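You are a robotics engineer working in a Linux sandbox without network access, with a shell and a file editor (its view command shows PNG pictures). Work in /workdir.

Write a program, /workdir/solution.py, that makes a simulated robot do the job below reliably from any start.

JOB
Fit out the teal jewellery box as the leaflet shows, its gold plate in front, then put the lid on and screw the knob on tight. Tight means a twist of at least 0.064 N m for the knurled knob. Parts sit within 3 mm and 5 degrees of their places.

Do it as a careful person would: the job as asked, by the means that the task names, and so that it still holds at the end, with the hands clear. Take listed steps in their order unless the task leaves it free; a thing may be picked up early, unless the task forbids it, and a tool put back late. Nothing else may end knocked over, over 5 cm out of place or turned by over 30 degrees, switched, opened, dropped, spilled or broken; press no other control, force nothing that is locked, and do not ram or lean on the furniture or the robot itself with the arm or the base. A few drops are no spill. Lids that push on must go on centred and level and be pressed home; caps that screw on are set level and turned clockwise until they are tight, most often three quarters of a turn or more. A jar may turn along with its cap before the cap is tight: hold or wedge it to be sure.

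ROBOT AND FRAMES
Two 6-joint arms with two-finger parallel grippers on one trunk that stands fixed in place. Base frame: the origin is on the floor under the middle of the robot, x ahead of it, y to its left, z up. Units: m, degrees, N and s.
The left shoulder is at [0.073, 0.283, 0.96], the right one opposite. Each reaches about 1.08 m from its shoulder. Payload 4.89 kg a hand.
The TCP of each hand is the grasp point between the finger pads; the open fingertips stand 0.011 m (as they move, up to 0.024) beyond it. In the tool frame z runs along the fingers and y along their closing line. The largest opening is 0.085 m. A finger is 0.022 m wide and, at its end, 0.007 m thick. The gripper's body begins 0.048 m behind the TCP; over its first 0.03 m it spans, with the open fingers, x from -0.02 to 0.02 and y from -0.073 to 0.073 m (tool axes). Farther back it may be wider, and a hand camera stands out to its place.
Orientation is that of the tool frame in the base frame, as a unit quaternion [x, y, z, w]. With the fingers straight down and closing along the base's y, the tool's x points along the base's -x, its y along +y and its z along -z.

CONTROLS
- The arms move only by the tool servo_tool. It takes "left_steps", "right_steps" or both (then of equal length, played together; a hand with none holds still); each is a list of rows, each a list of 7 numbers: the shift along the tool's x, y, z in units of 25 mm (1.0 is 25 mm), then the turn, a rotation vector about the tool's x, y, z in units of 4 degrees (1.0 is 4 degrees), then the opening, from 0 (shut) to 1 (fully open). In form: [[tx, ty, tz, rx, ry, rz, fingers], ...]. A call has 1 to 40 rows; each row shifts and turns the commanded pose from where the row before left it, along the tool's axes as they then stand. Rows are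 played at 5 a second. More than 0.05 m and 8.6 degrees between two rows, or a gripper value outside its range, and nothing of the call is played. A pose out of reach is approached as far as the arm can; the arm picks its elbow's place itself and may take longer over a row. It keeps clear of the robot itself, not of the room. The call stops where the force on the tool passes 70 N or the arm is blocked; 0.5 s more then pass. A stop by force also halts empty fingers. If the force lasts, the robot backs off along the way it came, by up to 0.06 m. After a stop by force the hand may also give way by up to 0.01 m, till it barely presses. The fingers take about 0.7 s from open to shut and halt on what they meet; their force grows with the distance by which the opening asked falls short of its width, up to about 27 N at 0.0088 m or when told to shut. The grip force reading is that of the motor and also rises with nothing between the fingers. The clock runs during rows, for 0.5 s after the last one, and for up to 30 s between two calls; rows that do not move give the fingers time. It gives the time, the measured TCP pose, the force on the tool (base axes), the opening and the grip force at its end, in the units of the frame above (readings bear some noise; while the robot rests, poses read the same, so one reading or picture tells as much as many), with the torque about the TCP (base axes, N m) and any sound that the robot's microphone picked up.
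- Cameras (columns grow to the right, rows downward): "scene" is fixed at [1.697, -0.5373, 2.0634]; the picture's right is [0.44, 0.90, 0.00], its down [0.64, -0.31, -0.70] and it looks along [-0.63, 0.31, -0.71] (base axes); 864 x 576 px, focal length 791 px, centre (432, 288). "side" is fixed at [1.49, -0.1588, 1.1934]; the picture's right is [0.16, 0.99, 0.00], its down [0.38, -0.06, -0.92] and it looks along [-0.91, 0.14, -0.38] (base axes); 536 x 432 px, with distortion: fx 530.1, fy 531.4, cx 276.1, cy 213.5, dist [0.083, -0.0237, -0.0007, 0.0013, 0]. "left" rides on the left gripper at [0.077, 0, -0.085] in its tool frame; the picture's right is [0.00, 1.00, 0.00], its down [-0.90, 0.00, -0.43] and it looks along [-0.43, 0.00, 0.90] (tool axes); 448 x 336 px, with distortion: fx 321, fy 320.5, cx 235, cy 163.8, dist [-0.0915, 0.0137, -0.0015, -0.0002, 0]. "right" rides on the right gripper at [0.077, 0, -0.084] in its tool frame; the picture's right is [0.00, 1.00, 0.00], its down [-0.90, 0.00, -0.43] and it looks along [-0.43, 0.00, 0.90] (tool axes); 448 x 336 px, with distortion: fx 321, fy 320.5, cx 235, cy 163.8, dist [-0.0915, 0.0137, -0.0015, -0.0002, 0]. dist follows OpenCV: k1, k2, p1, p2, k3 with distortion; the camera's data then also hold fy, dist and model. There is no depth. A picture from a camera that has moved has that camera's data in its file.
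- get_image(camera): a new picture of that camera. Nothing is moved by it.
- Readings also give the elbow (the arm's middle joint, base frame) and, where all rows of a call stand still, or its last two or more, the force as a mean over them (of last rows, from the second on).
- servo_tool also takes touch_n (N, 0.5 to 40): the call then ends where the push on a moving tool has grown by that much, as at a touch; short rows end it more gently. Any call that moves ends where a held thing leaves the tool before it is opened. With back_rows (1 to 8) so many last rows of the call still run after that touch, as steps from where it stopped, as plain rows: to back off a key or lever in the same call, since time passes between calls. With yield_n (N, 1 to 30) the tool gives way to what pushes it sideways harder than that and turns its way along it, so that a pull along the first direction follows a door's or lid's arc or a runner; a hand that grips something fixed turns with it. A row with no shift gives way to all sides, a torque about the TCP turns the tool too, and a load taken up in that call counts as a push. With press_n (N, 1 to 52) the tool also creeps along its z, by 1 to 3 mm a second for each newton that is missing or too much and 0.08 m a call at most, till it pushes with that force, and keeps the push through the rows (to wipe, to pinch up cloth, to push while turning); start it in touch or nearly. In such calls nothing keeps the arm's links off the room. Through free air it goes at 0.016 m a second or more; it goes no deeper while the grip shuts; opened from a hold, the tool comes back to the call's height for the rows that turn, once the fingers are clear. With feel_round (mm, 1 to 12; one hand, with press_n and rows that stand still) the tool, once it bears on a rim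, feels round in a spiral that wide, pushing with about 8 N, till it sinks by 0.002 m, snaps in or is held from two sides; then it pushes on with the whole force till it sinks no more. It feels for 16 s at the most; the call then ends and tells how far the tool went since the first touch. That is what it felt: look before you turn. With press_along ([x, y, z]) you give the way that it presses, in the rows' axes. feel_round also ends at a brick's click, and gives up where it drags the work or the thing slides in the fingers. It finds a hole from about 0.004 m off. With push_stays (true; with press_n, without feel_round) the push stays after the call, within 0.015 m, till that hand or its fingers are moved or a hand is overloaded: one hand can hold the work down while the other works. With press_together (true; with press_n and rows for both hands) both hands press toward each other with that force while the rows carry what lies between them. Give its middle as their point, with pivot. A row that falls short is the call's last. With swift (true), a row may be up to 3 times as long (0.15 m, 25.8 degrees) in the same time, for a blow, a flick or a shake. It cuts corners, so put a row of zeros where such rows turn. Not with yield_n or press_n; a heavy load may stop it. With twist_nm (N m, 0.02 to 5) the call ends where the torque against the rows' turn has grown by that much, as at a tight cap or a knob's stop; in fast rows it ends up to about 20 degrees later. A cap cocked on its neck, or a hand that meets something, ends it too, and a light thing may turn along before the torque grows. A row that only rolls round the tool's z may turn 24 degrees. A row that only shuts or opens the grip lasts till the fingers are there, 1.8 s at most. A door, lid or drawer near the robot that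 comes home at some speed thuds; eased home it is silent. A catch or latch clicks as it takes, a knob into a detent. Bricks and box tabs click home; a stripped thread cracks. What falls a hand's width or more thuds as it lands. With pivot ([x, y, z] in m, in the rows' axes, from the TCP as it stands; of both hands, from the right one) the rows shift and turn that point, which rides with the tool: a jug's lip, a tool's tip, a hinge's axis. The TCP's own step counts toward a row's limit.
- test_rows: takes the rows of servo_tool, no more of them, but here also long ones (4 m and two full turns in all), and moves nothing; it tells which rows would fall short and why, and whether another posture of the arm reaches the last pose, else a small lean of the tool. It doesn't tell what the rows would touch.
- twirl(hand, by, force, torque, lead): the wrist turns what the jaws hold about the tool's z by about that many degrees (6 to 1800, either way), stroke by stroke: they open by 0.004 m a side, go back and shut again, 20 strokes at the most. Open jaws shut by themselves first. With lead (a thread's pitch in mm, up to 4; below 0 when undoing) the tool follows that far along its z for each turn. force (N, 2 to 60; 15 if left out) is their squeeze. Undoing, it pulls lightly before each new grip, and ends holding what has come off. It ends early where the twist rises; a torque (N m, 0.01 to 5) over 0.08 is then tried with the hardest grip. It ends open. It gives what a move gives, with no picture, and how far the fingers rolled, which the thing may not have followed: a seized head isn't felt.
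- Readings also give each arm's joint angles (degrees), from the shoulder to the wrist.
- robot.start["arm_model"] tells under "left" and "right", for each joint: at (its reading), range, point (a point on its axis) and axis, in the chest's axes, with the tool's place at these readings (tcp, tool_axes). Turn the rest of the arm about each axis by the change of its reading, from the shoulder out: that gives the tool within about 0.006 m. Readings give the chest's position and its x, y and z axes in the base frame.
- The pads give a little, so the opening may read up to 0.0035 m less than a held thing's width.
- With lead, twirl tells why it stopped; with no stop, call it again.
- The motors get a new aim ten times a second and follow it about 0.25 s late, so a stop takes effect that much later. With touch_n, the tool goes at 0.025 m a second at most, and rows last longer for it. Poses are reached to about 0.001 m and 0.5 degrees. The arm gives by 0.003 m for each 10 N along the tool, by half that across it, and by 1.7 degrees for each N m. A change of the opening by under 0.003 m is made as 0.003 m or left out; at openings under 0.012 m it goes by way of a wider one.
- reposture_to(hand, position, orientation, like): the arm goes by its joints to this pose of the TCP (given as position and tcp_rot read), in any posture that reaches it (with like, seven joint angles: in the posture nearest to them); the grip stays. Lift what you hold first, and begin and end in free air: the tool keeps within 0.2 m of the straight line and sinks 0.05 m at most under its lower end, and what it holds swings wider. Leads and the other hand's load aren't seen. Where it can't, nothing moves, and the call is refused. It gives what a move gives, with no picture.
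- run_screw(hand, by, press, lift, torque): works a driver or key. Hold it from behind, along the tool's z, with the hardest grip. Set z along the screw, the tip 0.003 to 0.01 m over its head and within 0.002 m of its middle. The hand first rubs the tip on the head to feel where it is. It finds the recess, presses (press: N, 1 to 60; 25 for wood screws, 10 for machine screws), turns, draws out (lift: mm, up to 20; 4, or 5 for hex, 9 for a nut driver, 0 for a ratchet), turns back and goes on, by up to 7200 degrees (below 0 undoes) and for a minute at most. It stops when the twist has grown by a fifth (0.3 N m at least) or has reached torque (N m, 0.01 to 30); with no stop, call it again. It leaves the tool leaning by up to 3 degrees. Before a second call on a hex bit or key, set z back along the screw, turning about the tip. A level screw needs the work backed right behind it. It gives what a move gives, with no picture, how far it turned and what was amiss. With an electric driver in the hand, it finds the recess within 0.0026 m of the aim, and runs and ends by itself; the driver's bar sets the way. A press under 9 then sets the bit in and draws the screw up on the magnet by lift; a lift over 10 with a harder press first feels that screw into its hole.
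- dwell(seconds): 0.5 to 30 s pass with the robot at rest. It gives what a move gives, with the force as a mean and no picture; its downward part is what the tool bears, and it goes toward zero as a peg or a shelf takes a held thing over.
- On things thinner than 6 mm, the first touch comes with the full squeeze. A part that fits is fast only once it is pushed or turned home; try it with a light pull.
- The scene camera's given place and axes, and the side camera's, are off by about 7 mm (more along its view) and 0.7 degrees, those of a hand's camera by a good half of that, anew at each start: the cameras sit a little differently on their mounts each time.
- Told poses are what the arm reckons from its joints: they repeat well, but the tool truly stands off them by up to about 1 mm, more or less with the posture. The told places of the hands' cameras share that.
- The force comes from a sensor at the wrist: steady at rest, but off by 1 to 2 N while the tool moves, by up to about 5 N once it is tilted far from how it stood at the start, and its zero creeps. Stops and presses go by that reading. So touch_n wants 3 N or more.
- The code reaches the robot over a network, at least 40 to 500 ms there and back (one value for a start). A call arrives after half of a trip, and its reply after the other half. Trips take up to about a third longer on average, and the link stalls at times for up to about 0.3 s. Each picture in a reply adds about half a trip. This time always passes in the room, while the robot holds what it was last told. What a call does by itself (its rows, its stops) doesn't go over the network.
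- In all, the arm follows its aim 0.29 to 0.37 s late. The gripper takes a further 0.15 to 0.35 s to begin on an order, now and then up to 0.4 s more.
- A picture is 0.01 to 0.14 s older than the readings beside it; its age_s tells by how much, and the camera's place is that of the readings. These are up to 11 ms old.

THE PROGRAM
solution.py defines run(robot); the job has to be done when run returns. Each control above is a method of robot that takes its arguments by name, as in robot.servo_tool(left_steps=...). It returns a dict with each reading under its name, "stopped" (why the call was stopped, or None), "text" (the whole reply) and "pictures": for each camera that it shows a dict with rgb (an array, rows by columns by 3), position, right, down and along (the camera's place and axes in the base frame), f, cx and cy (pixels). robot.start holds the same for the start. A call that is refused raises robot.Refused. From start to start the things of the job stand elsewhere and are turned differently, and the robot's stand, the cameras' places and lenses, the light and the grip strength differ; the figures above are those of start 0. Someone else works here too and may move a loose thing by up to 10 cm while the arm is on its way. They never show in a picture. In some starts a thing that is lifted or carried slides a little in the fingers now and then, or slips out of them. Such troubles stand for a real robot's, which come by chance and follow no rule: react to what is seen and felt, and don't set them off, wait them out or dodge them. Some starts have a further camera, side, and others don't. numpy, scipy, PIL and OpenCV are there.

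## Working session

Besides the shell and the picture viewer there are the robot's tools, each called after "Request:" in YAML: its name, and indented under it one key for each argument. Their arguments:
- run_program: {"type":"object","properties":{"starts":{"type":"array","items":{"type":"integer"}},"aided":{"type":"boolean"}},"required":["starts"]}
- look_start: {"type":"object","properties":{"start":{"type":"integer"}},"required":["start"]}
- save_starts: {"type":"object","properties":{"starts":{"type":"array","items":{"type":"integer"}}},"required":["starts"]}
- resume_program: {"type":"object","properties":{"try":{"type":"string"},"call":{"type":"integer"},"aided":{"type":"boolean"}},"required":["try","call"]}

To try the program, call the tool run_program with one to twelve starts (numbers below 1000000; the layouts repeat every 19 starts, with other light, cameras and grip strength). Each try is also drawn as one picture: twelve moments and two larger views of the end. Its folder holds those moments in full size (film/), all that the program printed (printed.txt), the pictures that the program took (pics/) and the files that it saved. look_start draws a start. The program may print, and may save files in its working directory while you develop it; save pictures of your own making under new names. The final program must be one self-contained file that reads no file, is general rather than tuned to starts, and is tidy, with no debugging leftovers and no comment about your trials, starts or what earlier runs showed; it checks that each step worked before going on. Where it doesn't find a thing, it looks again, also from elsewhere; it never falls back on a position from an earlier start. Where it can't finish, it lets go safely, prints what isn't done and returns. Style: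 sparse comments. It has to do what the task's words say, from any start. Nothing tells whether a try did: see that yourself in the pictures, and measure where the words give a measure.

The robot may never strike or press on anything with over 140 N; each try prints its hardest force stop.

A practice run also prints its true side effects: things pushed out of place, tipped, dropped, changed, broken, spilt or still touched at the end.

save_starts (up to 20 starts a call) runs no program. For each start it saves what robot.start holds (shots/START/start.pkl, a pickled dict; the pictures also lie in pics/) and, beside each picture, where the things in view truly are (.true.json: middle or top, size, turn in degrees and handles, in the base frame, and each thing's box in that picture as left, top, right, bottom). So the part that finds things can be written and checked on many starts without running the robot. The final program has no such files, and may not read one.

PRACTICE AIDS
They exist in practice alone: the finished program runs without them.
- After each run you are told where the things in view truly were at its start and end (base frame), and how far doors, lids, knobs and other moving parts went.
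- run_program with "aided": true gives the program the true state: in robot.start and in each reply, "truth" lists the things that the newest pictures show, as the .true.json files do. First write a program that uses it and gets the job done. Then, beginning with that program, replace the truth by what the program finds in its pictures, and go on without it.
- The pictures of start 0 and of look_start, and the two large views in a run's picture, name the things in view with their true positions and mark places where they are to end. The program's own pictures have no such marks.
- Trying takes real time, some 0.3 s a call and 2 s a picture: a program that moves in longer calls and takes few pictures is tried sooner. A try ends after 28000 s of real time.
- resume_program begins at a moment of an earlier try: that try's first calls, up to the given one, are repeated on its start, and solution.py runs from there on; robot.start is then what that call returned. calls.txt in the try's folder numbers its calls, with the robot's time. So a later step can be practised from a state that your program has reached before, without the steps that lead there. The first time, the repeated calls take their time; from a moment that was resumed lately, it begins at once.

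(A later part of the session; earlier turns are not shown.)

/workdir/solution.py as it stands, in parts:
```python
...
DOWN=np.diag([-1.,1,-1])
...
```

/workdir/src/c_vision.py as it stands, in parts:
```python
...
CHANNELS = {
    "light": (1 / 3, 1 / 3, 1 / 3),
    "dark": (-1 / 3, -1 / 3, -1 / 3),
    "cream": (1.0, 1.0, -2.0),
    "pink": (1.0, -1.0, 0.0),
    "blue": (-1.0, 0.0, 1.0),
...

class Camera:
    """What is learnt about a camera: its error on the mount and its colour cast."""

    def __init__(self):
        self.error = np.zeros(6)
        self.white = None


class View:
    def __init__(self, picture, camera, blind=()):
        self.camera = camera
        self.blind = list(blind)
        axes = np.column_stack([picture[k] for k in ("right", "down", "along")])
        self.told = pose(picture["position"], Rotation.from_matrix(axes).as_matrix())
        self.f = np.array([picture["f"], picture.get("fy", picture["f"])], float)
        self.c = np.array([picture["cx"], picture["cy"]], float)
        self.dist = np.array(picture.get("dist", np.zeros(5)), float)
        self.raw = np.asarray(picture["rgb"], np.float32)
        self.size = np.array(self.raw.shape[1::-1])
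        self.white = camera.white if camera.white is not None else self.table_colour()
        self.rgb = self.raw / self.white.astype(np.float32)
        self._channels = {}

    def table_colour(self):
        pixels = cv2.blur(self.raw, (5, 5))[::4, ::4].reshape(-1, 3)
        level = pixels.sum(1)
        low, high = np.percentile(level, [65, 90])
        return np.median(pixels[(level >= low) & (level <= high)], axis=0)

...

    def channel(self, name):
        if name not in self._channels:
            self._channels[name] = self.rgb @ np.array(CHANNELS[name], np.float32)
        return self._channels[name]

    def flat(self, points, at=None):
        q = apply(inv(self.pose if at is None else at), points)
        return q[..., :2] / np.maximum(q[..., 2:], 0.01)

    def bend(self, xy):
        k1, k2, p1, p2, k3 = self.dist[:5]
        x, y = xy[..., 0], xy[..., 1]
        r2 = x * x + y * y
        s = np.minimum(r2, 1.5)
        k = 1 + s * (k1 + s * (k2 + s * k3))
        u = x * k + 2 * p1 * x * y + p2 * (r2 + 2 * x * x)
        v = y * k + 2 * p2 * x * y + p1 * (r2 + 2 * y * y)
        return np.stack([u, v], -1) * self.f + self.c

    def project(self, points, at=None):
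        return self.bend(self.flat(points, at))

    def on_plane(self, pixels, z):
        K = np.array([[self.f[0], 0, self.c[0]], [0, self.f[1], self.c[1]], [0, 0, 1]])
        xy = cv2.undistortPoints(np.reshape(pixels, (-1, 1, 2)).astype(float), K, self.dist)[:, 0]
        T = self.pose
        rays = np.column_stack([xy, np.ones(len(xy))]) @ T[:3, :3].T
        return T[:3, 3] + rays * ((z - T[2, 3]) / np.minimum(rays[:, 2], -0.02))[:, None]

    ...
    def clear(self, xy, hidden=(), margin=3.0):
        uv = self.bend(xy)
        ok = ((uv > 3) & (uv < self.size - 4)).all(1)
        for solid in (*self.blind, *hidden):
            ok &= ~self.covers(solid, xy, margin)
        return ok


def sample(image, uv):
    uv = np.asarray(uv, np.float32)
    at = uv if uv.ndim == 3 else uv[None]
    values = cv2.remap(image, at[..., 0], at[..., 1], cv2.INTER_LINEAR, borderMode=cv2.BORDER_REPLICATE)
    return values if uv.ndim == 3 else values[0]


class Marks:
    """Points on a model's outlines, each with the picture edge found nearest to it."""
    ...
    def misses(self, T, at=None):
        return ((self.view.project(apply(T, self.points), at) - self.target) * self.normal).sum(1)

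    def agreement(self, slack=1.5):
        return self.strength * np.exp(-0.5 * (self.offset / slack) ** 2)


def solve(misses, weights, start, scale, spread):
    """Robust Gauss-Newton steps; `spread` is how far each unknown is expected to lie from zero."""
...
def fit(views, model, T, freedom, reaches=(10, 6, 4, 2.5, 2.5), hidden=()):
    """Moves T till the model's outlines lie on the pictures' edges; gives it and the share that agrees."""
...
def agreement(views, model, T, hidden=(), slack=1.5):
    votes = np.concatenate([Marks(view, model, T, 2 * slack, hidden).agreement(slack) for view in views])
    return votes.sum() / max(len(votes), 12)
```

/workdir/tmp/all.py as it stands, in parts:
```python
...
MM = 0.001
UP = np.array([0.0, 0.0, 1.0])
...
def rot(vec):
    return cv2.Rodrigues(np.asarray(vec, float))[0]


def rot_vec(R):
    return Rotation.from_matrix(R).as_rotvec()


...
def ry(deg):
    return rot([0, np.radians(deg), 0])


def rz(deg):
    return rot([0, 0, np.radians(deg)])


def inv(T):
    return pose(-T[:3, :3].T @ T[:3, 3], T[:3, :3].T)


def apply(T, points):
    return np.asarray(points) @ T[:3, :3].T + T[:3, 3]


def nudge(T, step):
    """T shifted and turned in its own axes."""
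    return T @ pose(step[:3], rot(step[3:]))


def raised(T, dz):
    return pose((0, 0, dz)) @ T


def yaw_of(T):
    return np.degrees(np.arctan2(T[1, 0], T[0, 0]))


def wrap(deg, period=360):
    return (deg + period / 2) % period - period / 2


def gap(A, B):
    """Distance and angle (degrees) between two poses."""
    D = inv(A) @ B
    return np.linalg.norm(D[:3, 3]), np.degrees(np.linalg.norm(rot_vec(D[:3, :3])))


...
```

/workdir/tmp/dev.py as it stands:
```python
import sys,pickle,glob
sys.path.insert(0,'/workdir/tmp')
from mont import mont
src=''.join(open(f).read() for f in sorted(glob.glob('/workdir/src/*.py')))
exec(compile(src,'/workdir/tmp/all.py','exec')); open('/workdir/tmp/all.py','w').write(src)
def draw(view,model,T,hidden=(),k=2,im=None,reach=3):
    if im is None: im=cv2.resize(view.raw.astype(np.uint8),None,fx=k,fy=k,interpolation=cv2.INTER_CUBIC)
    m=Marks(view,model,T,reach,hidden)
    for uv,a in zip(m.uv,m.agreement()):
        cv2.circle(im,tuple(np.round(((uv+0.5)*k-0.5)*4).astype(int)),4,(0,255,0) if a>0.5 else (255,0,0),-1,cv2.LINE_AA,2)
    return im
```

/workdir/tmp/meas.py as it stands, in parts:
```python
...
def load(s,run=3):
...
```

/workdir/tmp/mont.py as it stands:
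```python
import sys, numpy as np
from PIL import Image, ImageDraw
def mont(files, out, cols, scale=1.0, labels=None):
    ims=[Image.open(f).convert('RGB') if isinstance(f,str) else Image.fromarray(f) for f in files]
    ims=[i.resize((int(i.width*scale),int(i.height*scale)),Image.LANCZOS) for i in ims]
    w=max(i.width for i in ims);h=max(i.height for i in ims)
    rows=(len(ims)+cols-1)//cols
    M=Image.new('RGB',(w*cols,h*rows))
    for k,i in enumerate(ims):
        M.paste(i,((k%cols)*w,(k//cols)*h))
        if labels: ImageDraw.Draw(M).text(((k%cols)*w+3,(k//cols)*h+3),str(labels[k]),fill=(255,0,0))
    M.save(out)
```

View /workdir/runs/004_start1/pics/000_scene.png

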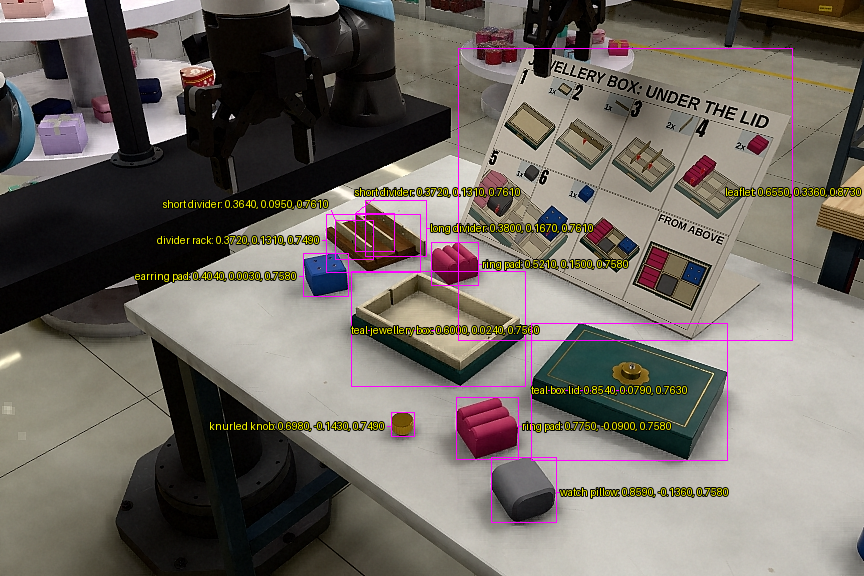

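View /workdir/tmp/a.png

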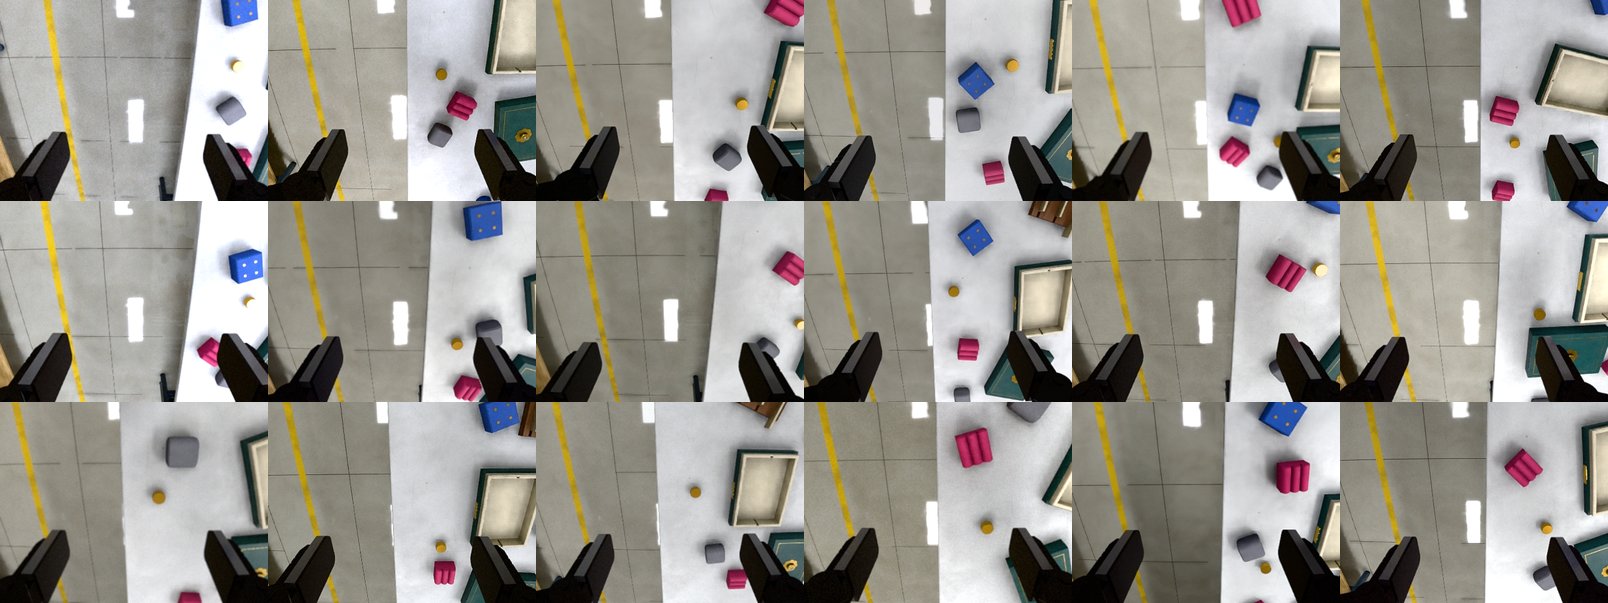

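```bash
cd /workdir; cat > src/b_models.py <<'E'
# ---------------------------------------------------------------- the things, in mm about the middle of each foot

class Part:
    """A convex piece whose outline shows as a step in one colour channel, except behind other pieces."""

    def __init__(self, points, channel=None, contrast=0.2, behind=()):
        self.points = np.asarray(points, float) * MM
        self.channel, self.contrast, self.behind = channel, contrast, behind


class Kind:
    """`face` are points that show `colour`; the thing looks the same after a turn by `period`."""

    def __init__(self, name, size, period, colour, face, model):
        self.name, self.period, self.colour, self.model = name, period, colour, model
        self.size = np.array(size, float) * MM
        self.face = np.array(face, float) * MM
        self.corners = np.array(block(size[0], size[1], 0, size[2])) * MM


def block(length, width, low, high, x=0.0, y=0.0):
    return [(x + i * length / 2, y + j * width / 2, z)
            for i in (-1, 1) for j in (-1, 1) for z in sorted({low, high})]


def drum(radius, low, high):
    turn = np.linspace(0, 2 * np.pi, 32, endpoint=False)
    return [(radius * np.cos(a), radius * np.sin(a), z) for a in turn for z in sorted({low, high})]


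def grid(xs, ys, zs):
    return list(itertools.product(xs, ys, zs))


def ring_pad_model():
    arc = np.linspace(0, np.pi, 9)
    pieces = [block(49, 49.6, 3, 30) + block(46, 46, 0, 0)]
    pieces += [[(x, y + 8 * np.cos(a), 30 + 7.2 * np.sin(a)) for x in (-24.5, 24.5) for a in arc]
               for y in (-16.8, 0, 16.8)]
    return [Part(piece, "pink", 0.25, [(j, 0.5) for j in range(4) if j != i]) for i, piece in enumerate(pieces)]


def pillow_model():
    turn = np.linspace(0, 2 * np.pi, 40, endpoint=False)
    across, up = (np.sign(v) * np.abs(v) ** 0.56 for v in (np.cos(turn), np.sin(turn)))
    return [Part([(end * x, (25 - less) * a, 18.5 + (18.9 - less) * b) for end in (-1, 1)
                  for x, less in ((24.8, 3.8), (20.8, 0)) for a, b in zip(across, up)], "dark")]


def divider_tops(spans, y=0.0, z=26.0):
    return [Part(block(b - a, 4, z, z, (a + b) / 2, y), "pale") for a, b in spans]


LONG_SPANS = ((-85, -31.5), (-24, 24), (31.5, 85))
SHORT_SPANS = ((-53, 53),)
GROOVES, GROOVE_FLOOR = (-37, 0, 37), 8

BOX = Kind("box", (187, 131, 32), 180, "cream", grid((-60, 0, 60), (-58, 58), [32]), [
    Part(block(187, 131, 0, 19.2), "dark", behind=[(1, 2)]),
    Part(block(178.2, 122.1, 19.2, 31.9), "cream"),
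    Part(block(163.9, 108, 32, 32), "dark", 0.1)])
LID = Kind("lid", (187, 131, 33), 180, "teal", grid((-65, -40, 40, 65), (-35, 0, 35), [33]), [
    Part(block(186.3, 130.4, 0, 32.8), "dark"),
    Part(block(162.8, 107.6, 33, 33), "gold"),
    Part(block(158.6, 103.6, 33, 33), "plain")])
RACK = Kind("divider rack", (130, 102, 18), 360, "brown", grid((-45, 0, 45), (-22, -15, 15, 22), [18]), [
    Part(block(129.7, 101.8, 0, 18), "dark", behind=[(1, 2)]),
    Part(block(170, 4, 8, 34, y=37))])
LONG_DIVIDER = Kind("long divider", (170, 4, 26), 180, "cream", grid((-50, -10, 10, 50), [0], [26]),
                    divider_tops(LONG_SPANS))
SHORT_DIVIDER = Kind("short divider", (106, 4, 26), 180, "cream", grid((-40, -15, 15, 40), [0], [26]),
                     divider_tops(SHORT_SPANS))
RING_PAD = Kind("ring pad", (50, 50, 37), 180, "pink", grid((-15, 0, 15), (-16, 0, 16), [36]), ring_pad_model())
PILLOW = Kind("watch pillow", (50, 50, 37), 180, "grey", grid((-12, 0, 12), (-12, 0, 12), [36]), pillow_model())
EARRING_PAD = Kind("earring pad", (50, 50, 37), 90, "blue", grid((-18, 0, 18), (-18, 0, 18), [37]), [
    Part(block(49.5, 49.5, 3, 35.5) + block(47, 47, 0, 37), "blue", 0.25)])
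KNOB = Kind("knob", (25, 25, 18), 1, "gold", grid((-6, 0, 6), (-6, 0, 6), [14]), [
    Part(drum(12, 5.7, 17.8), "gold", 0.25)])

PLATE = np.array(grid((-12, -6, 0, 6, 12), [-66], (8, 10, 12))) * MM
RIM, FLOOR, LEDGE, BOSS_TOP = 32 * MM, 6 * MM, 19.2 * MM, 42 * MM
CELL = 55.5 * MM
TABLE_GUESS = 0.74


class Thing:
    def __init__(self, kind, T):
        self.kind, self.pose = kind, T

    @property
    def solid(self):
        return apply(self.pose, self.kind.corners)

    def distance(self, points):
        half = self.kind.size / 2
        outside = np.abs(apply(inv(self.pose), points) - UP * half) - half
        return np.linalg.norm(np.maximum(outside, 0), axis=-1) + np.minimum(outside.max(-1), 0)


E
python3 - <<'E'
s=open('/workdir/src/c_vision.py').read()
s=s.replace('''

class Camera:''','''COLOURS = {  # hue, saturation and value, as a share of the table's brightness
    "pink": ((315, 358), (0.35, 1), (0.08, 9)),
    "blue": ((205, 245), (0.4, 1), (0.08, 9)),
    "teal": ((140, 205), (0.12, 1), (0.03, 0.9)),
    "gold": ((27, 58), (0.3, 1), (0.2, 9)),
    "cream": ((28, 70), (0.08, 0.62), (0.2, 9)),
    "brown": ((5, 33), (0.3, 1), (0.06, 0.8)),
    "grey": ((0, 360), (0, 0.3), (0.08, 0.9)),
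}


class Camera:''',1)
s=s.replace('''        self._channels = {}
''','''        self._layers = {}
''')
s=s.replace('[65, 90]','[75, 95]')
a=s.index('    def channel(');b=s.index('    def flat(')
s=s[:a]+'''    def channel(self, name):
        if name not in self._layers:
            self._layers[name] = self.rgb @ np.array(CHANNELS[name], np.float32)
        return self._layers[name]

    def mask(self, colour):
        if (colour,) not in self._layers:
            hsv = cv2.cvtColor(cv2.GaussianBlur(self.rgb, (0, 0), 0.8), cv2.COLOR_RGB2HSV)
            low, high = np.array(COLOURS[colour]).T
            mask = ((hsv >= low) & (hsv <= high)).all(2)
            if colour == "grey":
                light = self.channel("light")
                width = int(0.085 * self.f[0] / max(self.pose[2, 3] - TABLE_GUESS, 0.1))
                around = cv2.morphologyEx(cv2.blur(light, (5, 5)), cv2.MORPH_CLOSE, np.ones((width, width)))
                mask &= (light < 0.75 * around) & (cv2.blur(self.channel("blue"), (5, 5)) > -0.025)
            self._layers[colour,] = mask.astype(np.float32)
        return self._layers[colour,]

    def shows(self, colour, points, hidden=()):
        """For those of the points that are in sight, whether they have that colour."""
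        xy = self.flat(points)
        xy = xy[self.clear(xy, hidden)]
        return sample(self.mask(colour), self.bend(xy)) if len(xy) else np.zeros(0)

'''+s[b:]
s+='''ON_TABLE = (0.02, 0.02, 0.001, 0, 0, 0.5)


def pattern(view, kind, T):
    """How well the ring pad's grooves, the earring pad's studs or the lid's rosette lie where T has them."""
    def level(channel, points):
        return sample(view.channel(channel), view.project(apply(T, np.array(points) * MM)))

    if kind is RING_PAD:
        along = (-16, -8, 0, 8, 16)
        crests = level("pink", grid(along, (-16.8, 0, 16.8), [37])).reshape(5, 3)
        grooves = level("pink", grid(along, (-10, -8.4, -6.8, 6.8, 8.4, 10), [33])).reshape(5, 2, 3).min(2)
        return np.clip(4 * (1 - np.median(2 * grooves / (crests[:, 1:] + crests[:, :-1] + 1e-3))), 0, 1)
    if kind is EARRING_PAD:
        studs, plain = level("light", block(22, 22, 37, 37)), level("light", drum(5, 37, 37))
        paler = level("gold", block(22, 22, 37, 37)) - level("gold", drum(5, 37, 37)).mean()
        return np.clip(4 * np.median(paler + np.abs(studs - plain.mean())), 0, 1)
    if kind is LID:
        return np.clip(4 * (np.median(level("gold", drum(16, 34, 34))) - np.median(level("gold", drum(32, 33, 33)))), 0, 1)
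    return 1.0


def likeness(views, kind, T, hidden=()):
    """From 0 to 1: outlines, colour and pattern together."""
    colour = [view.shows(kind.colour, apply(T, kind.face), hidden) for view in views]
    seeing = [view for view, points in zip(views, colour) if len(points) >= len(kind.face) / 3]
    if not seeing:
        return 0.0
    marked = np.mean([pattern(view, kind, T) for view in seeing])
    return agreement(seeing, kind.model, T, hidden) * (0.4 + 0.6 * np.concatenate(colour).mean()) * (0.6 + 0.4 * marked)


def in_sight(view, kind, T, hidden=()):
    return view.clear(view.flat(apply(T, kind.corners)), hidden).mean()


def patches(view, kind, table, count):
    """Places on the table with a patch of the thing's colour and size."""
    cell = 3 * MM
    offsets = np.arange(-170, 171) * cell
    middle = view.on_plane(view.c, table)[0]
    x, y = np.meshgrid(middle[0] + offsets, middle[1] + offsets)
    xy = view.flat(np.stack([x, y, np.full_like(x, table + 0.7 * kind.size[2])], -1))
    seen = view.clear(xy.reshape(-1, 2)).reshape(x.shape)
    plan = sample(view.mask(kind.colour), view.bend(xy)) * seen
    half = kind.size[:2] / 2
    reach = int(np.linalg.norm(half + 0.02) / cell)
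    u, v = np.meshgrid(*[np.arange(-reach, reach + 1) * cell] * 2)
    yaws = np.arange(0, 180, 7.5) if half[0] > 0.04 else [0, 45]
    answers = []
    for yaw in yaws:
        out = (np.abs(np.stack([u, v], -1) @ rz(yaw)[:2, :2]) - half).max(-1)
        inner, band = out < -cell, (out > cell) & (out < 5 * cell)
        answers.append(cv2.filter2D(plan, -1, (inner / inner.sum() - 0.8 * band / band.sum()).astype(np.float32)))
    best = np.max(answers, 0)
    found = []
    while len(found) < count and best.max() > 0.25:
        at = np.unravel_index(best.argmax(), best.shape)
        found.append(pose((x[at], y[at], table), rz(yaws[np.argmax([a[at] for a in answers])])))
        best[np.hypot(x - x[at], y - y[at]) < 1.7 * half[1]] = 0
    return found


def best_turn(views, kind, T, freedom=ON_TABLE, hidden=()):
    """Fits the thing from several turns about T; gives the likeness and the pose of the best."""
    if kind.size[0] > 0.08:
        turns = np.arange(0, kind.period, 180)
    else:
        turns = np.arange(0, kind.period, 30)
    scale = views[0].f[0] / np.linalg.norm(views[0].pose[:3, 3] - T[:3, 3])
    wide = max(0.009 * scale, 6)
    reaches = (wide, wide * 0.7, wide * 0.45, 4, 2.5)
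    tried = [fit(views, kind.model, T @ pose(R=rz(turn)), freedom, reaches, hidden)[0] for turn in turns]
    return max(((likeness(views, kind, U, hidden), U) for U in tried), key=lambda entry: entry[0])


def detect(view, kind, table, count=4, freedom=ON_TABLE):
    found = [best_turn([view], kind, T, freedom) for T in patches(view, kind, table, count)]
    found = [(score, T) for score, T in found if score > 0.3 and in_sight(view, kind, T) >= 0.5]
    return sorted(found, key=lambda entry: -entry[0])


def calibrate(views, camera, T):
    """Finds the camera's error on its mount and the box's pose together, from pictures of the box."""
    spread = np.array([4 * MM, 4 * MM, 10 * MM, 0.01, 0.01, 0.01, 0.02, 0.02, 0.03, 0.1])

    def box(x):
        return nudge(T, [*x[6:9], 0, 0, x[9]])

    x = np.concatenate([camera.error, np.zeros(4)])
    for reach in (14, 10, 8, 6, 4, 3, 2.5, 2):
        marks = [Marks(view, BOX.model, box(x), reach) for view in views]
        x = solve(lambda y: np.concatenate([m.misses(box(y), nudge(m.view.told, y[:6])) for m in marks]),
                  np.concatenate([m.strength for m in marks]) / 4, x, reach / 4, spread)
        camera.error = x[:6]
    return box(x), agreement(views, BOX.model, box(x))


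def plate_in_front(views, T, hidden):
    """Above 0 if the gold plate is on the box's -y side, below 0 if on the other, None if neither is in sight."""
    votes = []
    for view, side in itertools.product(views, (1, -1)):
        points = apply(T, PLATE * (1, side, 1))
        sight = view.pose[:3, 3] - points.mean(0)
        facing = -side * T[:3, 1] @ sight / np.linalg.norm(sight)
        if facing * view.f[0] / np.linalg.norm(sight) > 300:
            votes += list(side * (2 * view.shows("gold", points, hidden) - 1))
    return np.mean(votes) if len(votes) >= 10 else None


'''
open('/workdir/src/c_vision.py','w').write(s)
E
cat > src/d_arm.py <<'E'
# ---------------------------------------------------------------- the arm

FULL_OPENING = 0.085


class Failed(Exception):
    pass


def tip_reach(width):
    """How far the fingertips stand beyond the TCP."""
    return 0.024 - 0.013 * (width / FULL_OPENING) ** 2


def finger_blocks(width):
    tip, y = tip_reach(width) / MM, width / MM / 2
    return [np.array(block(*sizes, 0, side * (y + sizes[1] / 2))) * MM for side in (-1, 1)
            for sizes in ((22, 7, tip - 18, tip), (22, 15, tip - 42, tip - 18), (36, 32, tip - 65, tip - 42))]


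def hand_points(width):
    """Points all over the fingers, the gripper's body, the camera and the wrist."""
    rest = [block(40, 146, -78, -48), block(60, 50, -115, -68, x=72), block(84, 84, -290, -78)]
    points = []
    for solid, count in [(s, 3) for s in finger_blocks(width)] + [(np.array(s) * MM, 5) for s in rest]:
        points += grid(*np.linspace(solid.min(0), solid.max(0), count).T)
    return np.array(points)


def heading(T):
    """The tool's turn about the vertical, and the lean that remains."""
    x, y, z, w = Rotation.from_matrix(T[:3, :3] @ DOWN).as_quat()
    yaw = wrap(np.degrees(2 * np.arctan2(z, w)))
    return yaw, rot_vec(T[:3, :3] @ DOWN @ rz(-yaw))


class Arm:
    def __init__(self, robot, side):
        self.robot, self.side = robot, side
        self.reading = robot.start
        self.aim = self.pose
        self.opening = min(self.width, FULL_OPENING)
        model = robot.start["arm_model"][side]
        real = [i for i, axis in enumerate(model["axis"]) if np.any(axis)]
        self.chest = pose(robot.start["chest position"], np.array(robot.start["chest axes"]).T)
        self.rest, self.limits, self.pivots, self.axes = (
            np.array(model[key], float)[real] for key in ("at", "range", "point", "axis"))
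        self.axes /= np.linalg.norm(self.axes, axis=1)[:, None]
        self.rest_tool = pose(model["tcp"], Rotation.from_matrix(np.array(model["tool_axes"]).T).as_matrix())

    def read(self, name):
        return self.reading[f"{self.side}_{name}"]

    @property
    def pose(self):
        return pose(self.read("position"), Rotation.from_quat(self.read("tcp_rot")).as_matrix())

    @property
    def width(self):
        return self.read("grip_width")

    @property
    def force(self):
        return np.array(self.read("ft_force"))

    def joints_for(self, T):
        """Joint angles for that tool pose in the arm's present kind of posture, or None."""
        goal = inv(self.chest) @ T
        q = self.rest.copy()
        for _ in range(40):
            moved, columns = np.eye(4), []
            for axis, pivot, angle in zip(self.axes, self.pivots, np.radians(q - self.rest)):
                columns.append((moved[:3, :3] @ axis, apply(moved, pivot)))
                R = rot(axis * angle)
                moved = moved @ pose(pivot - R @ pivot, R)
            tool = moved @ self.rest_tool
            miss = np.concatenate([goal[:3, 3] - tool[:3, 3], rot_vec(goal[:3, :3] @ tool[:3, :3].T)])
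            if np.abs(miss).max() < 3e-4:
                q[-1] = wrap(q[-1])
                return q
            axes, pivots = np.array(columns).transpose(1, 0, 2)
            J = np.vstack([np.cross(axes, tool[:3, 3] - pivots).T, axes.T])
            step = np.degrees(J.T @ np.linalg.solve(J @ J.T + 1e-5 * np.eye(6), miss))
            step[:-1] *= min(1, 20 / (np.abs(step[:-1]).max() + 1e-9))
            q += step
            q[:-1] = np.clip(q[:-1], *self.limits[:-1].T)
        return None

    def reaches(self, T, margin=10):
        q = self.joints_for(T)
        room = np.array([5, 5, margin, 5, 5, 3])
        return q is not None and bool(((q > self.limits[:, 0] + room) & (q < self.limits[:, 1] - room)).all())

    def wound(self, T):
        """The tool's heading, counted the way that the wrist can get there."""
        yaw, q = heading(T)[0], self.joints_for(T)
        about = 30 if q is None else q[0] * self.axes[0, 2] + q[-1] * np.sign(self.axes[-1, 2])
        return about + wrap(yaw - about)

    def rows(self, A, B, step, turn):
        (yaw_a, lean_a), (yaw_b, lean_b) = heading(A), heading(B)
        if abs(wrap(yaw_b - yaw_a)) > 20:
            yaw_a, yaw_b = self.wound(A), self.wound(B)
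        else:
            yaw_b = yaw_a + wrap(yaw_b - yaw_a)
        angle = abs(yaw_b - yaw_a) + np.degrees(np.linalg.norm(lean_b - lean_a))
        count = int(np.ceil(max(gap(A, B)[0] / step, angle / turn, 1e-3)))
        weights = np.ones(count) if count < 3 else np.array([0.3, 0.7] + [1] * (count - 2) + [0.7, 0.3])
        rows, last = [], A
        for s in np.cumsum(weights) / weights.sum():
            T = pose(A[:3, 3] * (1 - s) + B[:3, 3] * s,
                     rot(lean_a * (1 - s) + lean_b * s) @ rz(yaw_a * (1 - s) + yaw_b * s) @ DOWN)
            D, last = inv(last) @ T, T
            rows.append([*(D[:3, 3] / 0.025), *(np.degrees(rot_vec(D[:3, :3])) / 4)])
        return rows

    def play(self, rows, **options):
        """Plays the rows with the present opening; False if they were stopped."""
        rows = [[*map(float, row), float(self.opening / FULL_OPENING)] for row in rows]
        for first in range(0, len(rows), 40):
            self.reading = self.robot.servo_tool(**{f"{self.side}_steps": rows[first:first + 40]}, **options)
            if self.reading["stopped"]:
                return False
        return True

    def move(self, *targets, step=0.035, turn=7.0, **options):
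        rows = []
        for A, B in zip((self.aim, *targets), targets):
            rows += self.rows(A, B, step, turn)
        done = self.play(rows + [[0] * 6], **options)
        distance, angle = gap(self.pose, targets[-1])
        self.aim = targets[-1] if done and distance < 3 * MM and angle < 1.5 else self.pose
        return done and distance < 5 * MM

    def settle(self, T):
        """Goes to T and takes out what the joints' play leaves over."""
        done = self.move(T, step=0.015)
        for _ in range(2):
            distance, angle = gap(self.pose, T)
            if done and (distance > 0.45 * MM or angle > 0.3):
                self.aim = self.pose
                self.move(T)
        return done

    def feel(self, T, newtons):
        """Goes slowly toward T and ends at a push of that size; False then."""
        return self.move(T, step=0.003, touch_n=float(newtons))

    def grip(self, width):
        self.opening = float(np.clip(width, 0, FULL_OPENING))
        self.play([[0] * 6] * 2)


E
cat > src/e_job.py <<'E'
# ---------------------------------------------------------------- the job

LOOSE_KINDS = {LID: 1, RACK: 1, RING_PAD: 2, PILLOW: 1, EARRING_PAD: 1, KNOB: 1}


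class Job:
    def __init__(self, robot):
        self.robot = robot
        self.arm = Arm(robot, "right")
        self.camera = Camera()
        self.mount = inv(self.arm.pose) @ View(robot.start["pictures"]["right"], self.camera).told
        self.table = TABLE_GUESS
        self.things = []
        self.box = None

    # ---- looking

    def picture(self):
        blind = [apply(self.arm.pose, solid) for solid in finger_blocks(self.arm.width)]
        return View(self.robot.get_image(camera="right")["pictures"]["right"], self.camera, blind)

    def viewpoint(self, point, distance, yaw, tilt=0.0):
        """A tool pose that has the point in the picture's middle, leaning outward as far as the reach needs."""
        base = apply(self.arm.chest, self.arm.pivots[0])
        outward = (point - base)[:2] / np.linalg.norm((point - base)[:2])
        for lean in range(0, 45, 5):
            R = rot(np.radians(lean) * np.array([outward[1], -outward[0], 0])) @ rz(yaw) @ ry(-tilt) @ DOWN
            T = pose(point - R @ (self.mount[:3, 3] + distance * self.mount[:3, 2]), R)
            T = raised(T, max(0, self.table + 0.075 - apply(T, hand_points(FULL_OPENING))[:, 2].min()))
            if self.arm.reaches(T):
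                return T
        return None

    def look(self, point, distance, yaw, tilt=0.0):
        T = self.viewpoint(np.asarray(point, float), distance, yaw, tilt)
        if T is None:
            return None
        self.travel(T)
        return self.picture()

    def travel(self, T):
        if not self.arm.move(T):
            raise Failed("the arm was stopped on its way")

    def park_left_arm(self):
        left = Arm(self.robot, "left")
        high = raised(left.pose, max(0.05, self.table + 0.42 - left.pose[2, 3]))
        base = apply(left.chest, left.pivots[0])
        if not left.move(high, pose((base[0] + 0.3, base[1] + 0.2, high[2, 3]), DOWN)):
            raise Failed("the left arm could not be parked")

    def sweep(self, shift=0.0):
        views = []
        for x, y in ((0.42, -0.1), (0.42, 0.1), (0.65, 0.12), (0.65, -0.1), (0.87, -0.1), (0.87, 0.12)):
            views.append(self.look((x + shift, y + shift / 2, self.table), 0.45, 15, -10))
        return [view for view in views if view]

    def survey(self):
        views = self.sweep()
        self.camera.white = np.median([view.table_colour() for view in views], axis=0)
        for view in views:
            view.balance()
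        found = [entry for view in views for entry in detect(view, BOX, self.table, 2, (0.02, 0.02, 0.03, 0, 0, 0.5))]
        T = max(found, key=lambda entry: entry[0])[1]
        middle = apply(T, UP * RIM)
        side = 90 + wrap(yaw_of(T), 180)
        close = [self.look(middle + rz(yaw) @ [ahead, 0, 0], distance, yaw, tilt) for yaw, tilt, distance, ahead in (
            (-40, 0, 0.25, 0), (20, 22, 0.23, 0), (side, 8, 0.23, 0.01), (90, -12, 0.26, -0.02), (160, 0, 0.25, 0))]
        close = [view for view in close if view]
        T, share = calibrate(close + [view for view in views if in_sight(view, BOX, T) > 0.7], self.camera, T)
        self.table = T[2, 3]
        self.box = Thing(BOX, T)
        self.things = [self.box]
        for kind, count in LOOSE_KINDS.items():
            self.things += [Thing(kind, U) for U in self.gather(views, kind)[:count]]
        self.vote = plate_in_front(views + close, T, [thing.solid for thing in self.things[1:]])
        if self.vote < 0:
            self.box.pose = T @ pose(R=rz(180))

    def gather(self, views, kind):
        """Poses of all things of that kind in the pictures, the surest first."""
        found = sorted((entry for view in views for entry in detect(view, kind, self.table)), key=lambda e: -e[0])
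        tried, sure = [], []
        for _, T in found:
            if all(gap(T, U)[0] > 0.6 * kind.size[1] for U in tried):
                seeing = [view for view in views if in_sight(view, kind, T) > 0.7]
                tried.append(T)
                if seeing:
                    sure.append(best_turn(seeing, kind, T))
        self.scores = sorted(s for s, _ in sure)[::-1]
        return [T for score, T in sorted(sure, key=lambda e: -e[0]) if score > 0.4]


def run(robot):
    job = Job(robot)
    job.park_left_arm()
    job.survey()
E
python3 - <<'E'
s=open('/workdir/src/c_vision.py').read()
s=s.replace('''        self.white = camera.white if camera.white is not None else self.table_colour()
        self.rgb = self.raw / self.white.astype(np.float32)
        self._layers = {}
''','''        self.balance()

    def balance(self):
        white = self.table_colour() if self.camera.white is None else self.camera.white
        self.rgb = self.raw / white.astype(np.float32)
        self._layers = {}
''')
open('/workdir/src/c_vision.py','w').write(s)
E
cat > tmp/hook.py <<'E'

import pickle as _pk, traceback as _tb, time as _time
_LOG=[];_VIEWS=[];_txt=open('dev.txt','w')
def note(*a):
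    print(*a,file=_txt);_txt.flush()
def _fmt(T): return '(%.1f %.1f %.1f | %s)'%(*(T[:3,3]*1000),' '.join('%.1f'%v for v in Rotation.from_matrix(T[:3,:3]).as_euler('xyz',degrees=True)))
class _R:
    def __init__(s,r): s.r=r;s.start=r.start;s.Refused=r.Refused;s.n=0
    def __getattr__(s,k):
        f=getattr(s.r,k)
        def g(**a):
            o=f(**a);s.n+=1
            _LOG.append((k,a,o))
            if k=='get_image': note(f'#{s.n} pic',a['camera'])
            elif k!='test_rows':
                h='left' if 'left_steps' in a or a.get('hand')=='left' else 'right'
                opt={x:y for x,y in a.items() if not x.endswith('steps')}
                extra=[l for l in o['text'].split('\n') if not l.startswith(('left_','right_','chest','time_s','right joints','left joints'))]
                note(f'#{s.n} t={o["time_s"]} {h[0]} {k[:5]} n={len(a.get(h+"_steps",[]))}',opt or '',o[h+'_position'],'F',o[h+'_ft_force'],'M',o[h+'_moment'],'w',o[h+'_grip_width'],o[h+'_grasp_force'],' | '.join(extra)[:300])
            return o
        return g
_run=run
def run(robot):
    r=_R(robot);t0=_time.process_time()
    try: _dev(r) if '_dev' in globals() else _run(r)
    except Exception: print(_tb.format_exc()[-1500:]);note(_tb.format_exc())
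    finally:
        note('cpu',_time.process_time()-t0)
        _pk.dump((robot.start,_LOG),open('log.pkl','wb'))
E
cat > tmp/x_survey.py <<'E'
def _dev(robot):
    job=Job(robot);job.park_left_arm()
    g=job.gather
    def gg(v,k):
        o=g(v,k);note(k.name,np.round(job.scores,2));return o
    job.gather=gg
    job.survey()
    note('cam',np.round(job.camera.error*1000,1),'vote',job.vote)
    for t in job.things: note(t.kind.name,_fmt(t.pose))
E
cat > build.sh <<'E'
#!/bin/bash
cd /workdir
cat src/*.py > solution.py
if [ "$1" != final ]; then cat tmp/hook.py >> solution.py; for f in "$@"; do cat tmp/$f.py >> solution.py; done; fi
python3 -m py_compile solution.py
E
chmod +x build.sh; ./build.sh x_survey; python3 - <<'E'
exec(open('/workdir/tmp/dev.py').read())
import time
class R: start=pickle.load(open('/workdir/shots/0/start.pkl','rb'))
j=Job(R);a=j.arm
print(np.round(a.rest_tool,3),a.joints_for(a.pose))
t=time.time()
print(a.joints_for(pose((0.6032,0.0684,0.8979),DOWN)),time.time()-t)
for yaw in(-170,-120,0,90,170,200): T=pose((0.6032,0.0684,0.8979),rz(yaw)@DOWN);print(yaw,a.wound(T),a.joints_for(T)[-1])
for x, y in ((0.42, -0.1), (0.42, 0.1), (0.65, 0.12), (0.65, -0.1), (0.87, -0.1), (0.87, 0.12)):
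    T=j.viewpoint(np.array([x,y,.74]),.45,15,-10);print(T[:3,3],np.degrees(heading(T)[1]))
E
```

```text
[[-1.    -0.001 -0.001  0.527]
 [-0.001  1.    -0.    -0.192]
 [ 0.001 -0.    -1.     0.113]
 [ 0.     0.     0.     1.   ]] [ 11.13691825   2.21201927  98.01771672 100.1169717   89.97989723
  11.14128272]
[ 31.37616378  37.48976973  76.15002352 113.63953568  90.00202123
  31.38054543] 0.0007715225219726562
-170 190.0 -158.61339257422958
-120 -120.0 151.3845396169222
0 0.0 31.380545429923075
90 89.99999999999999 -58.61546803935914
170 170.0 -138.613047431297
200 200.0 -168.61366557990198
[ 0.36116316 -0.11586575  1.07661659] [-2.58819045  9.65925826  0.        ]
[0.36116316 0.08413425 1.07661659] [-2.58819045  9.65925826  0.        ]
[0.59116316 0.10413425 1.07661659] [-2.58819045  9.65925826  0.        ]
[ 0.59116316 -0.11586575  1.07661659] [-2.58819045  9.65925826  0.        ]
[ 0.78409039 -0.12655782  1.07005825] [-7.55792323e-01  5.00783398e+00  8.01151155e-15]
[0.7403061  0.05690495 1.05019789] [ 5.71458733e+00 -2.81463953e+00 -2.88832442e-15]
```

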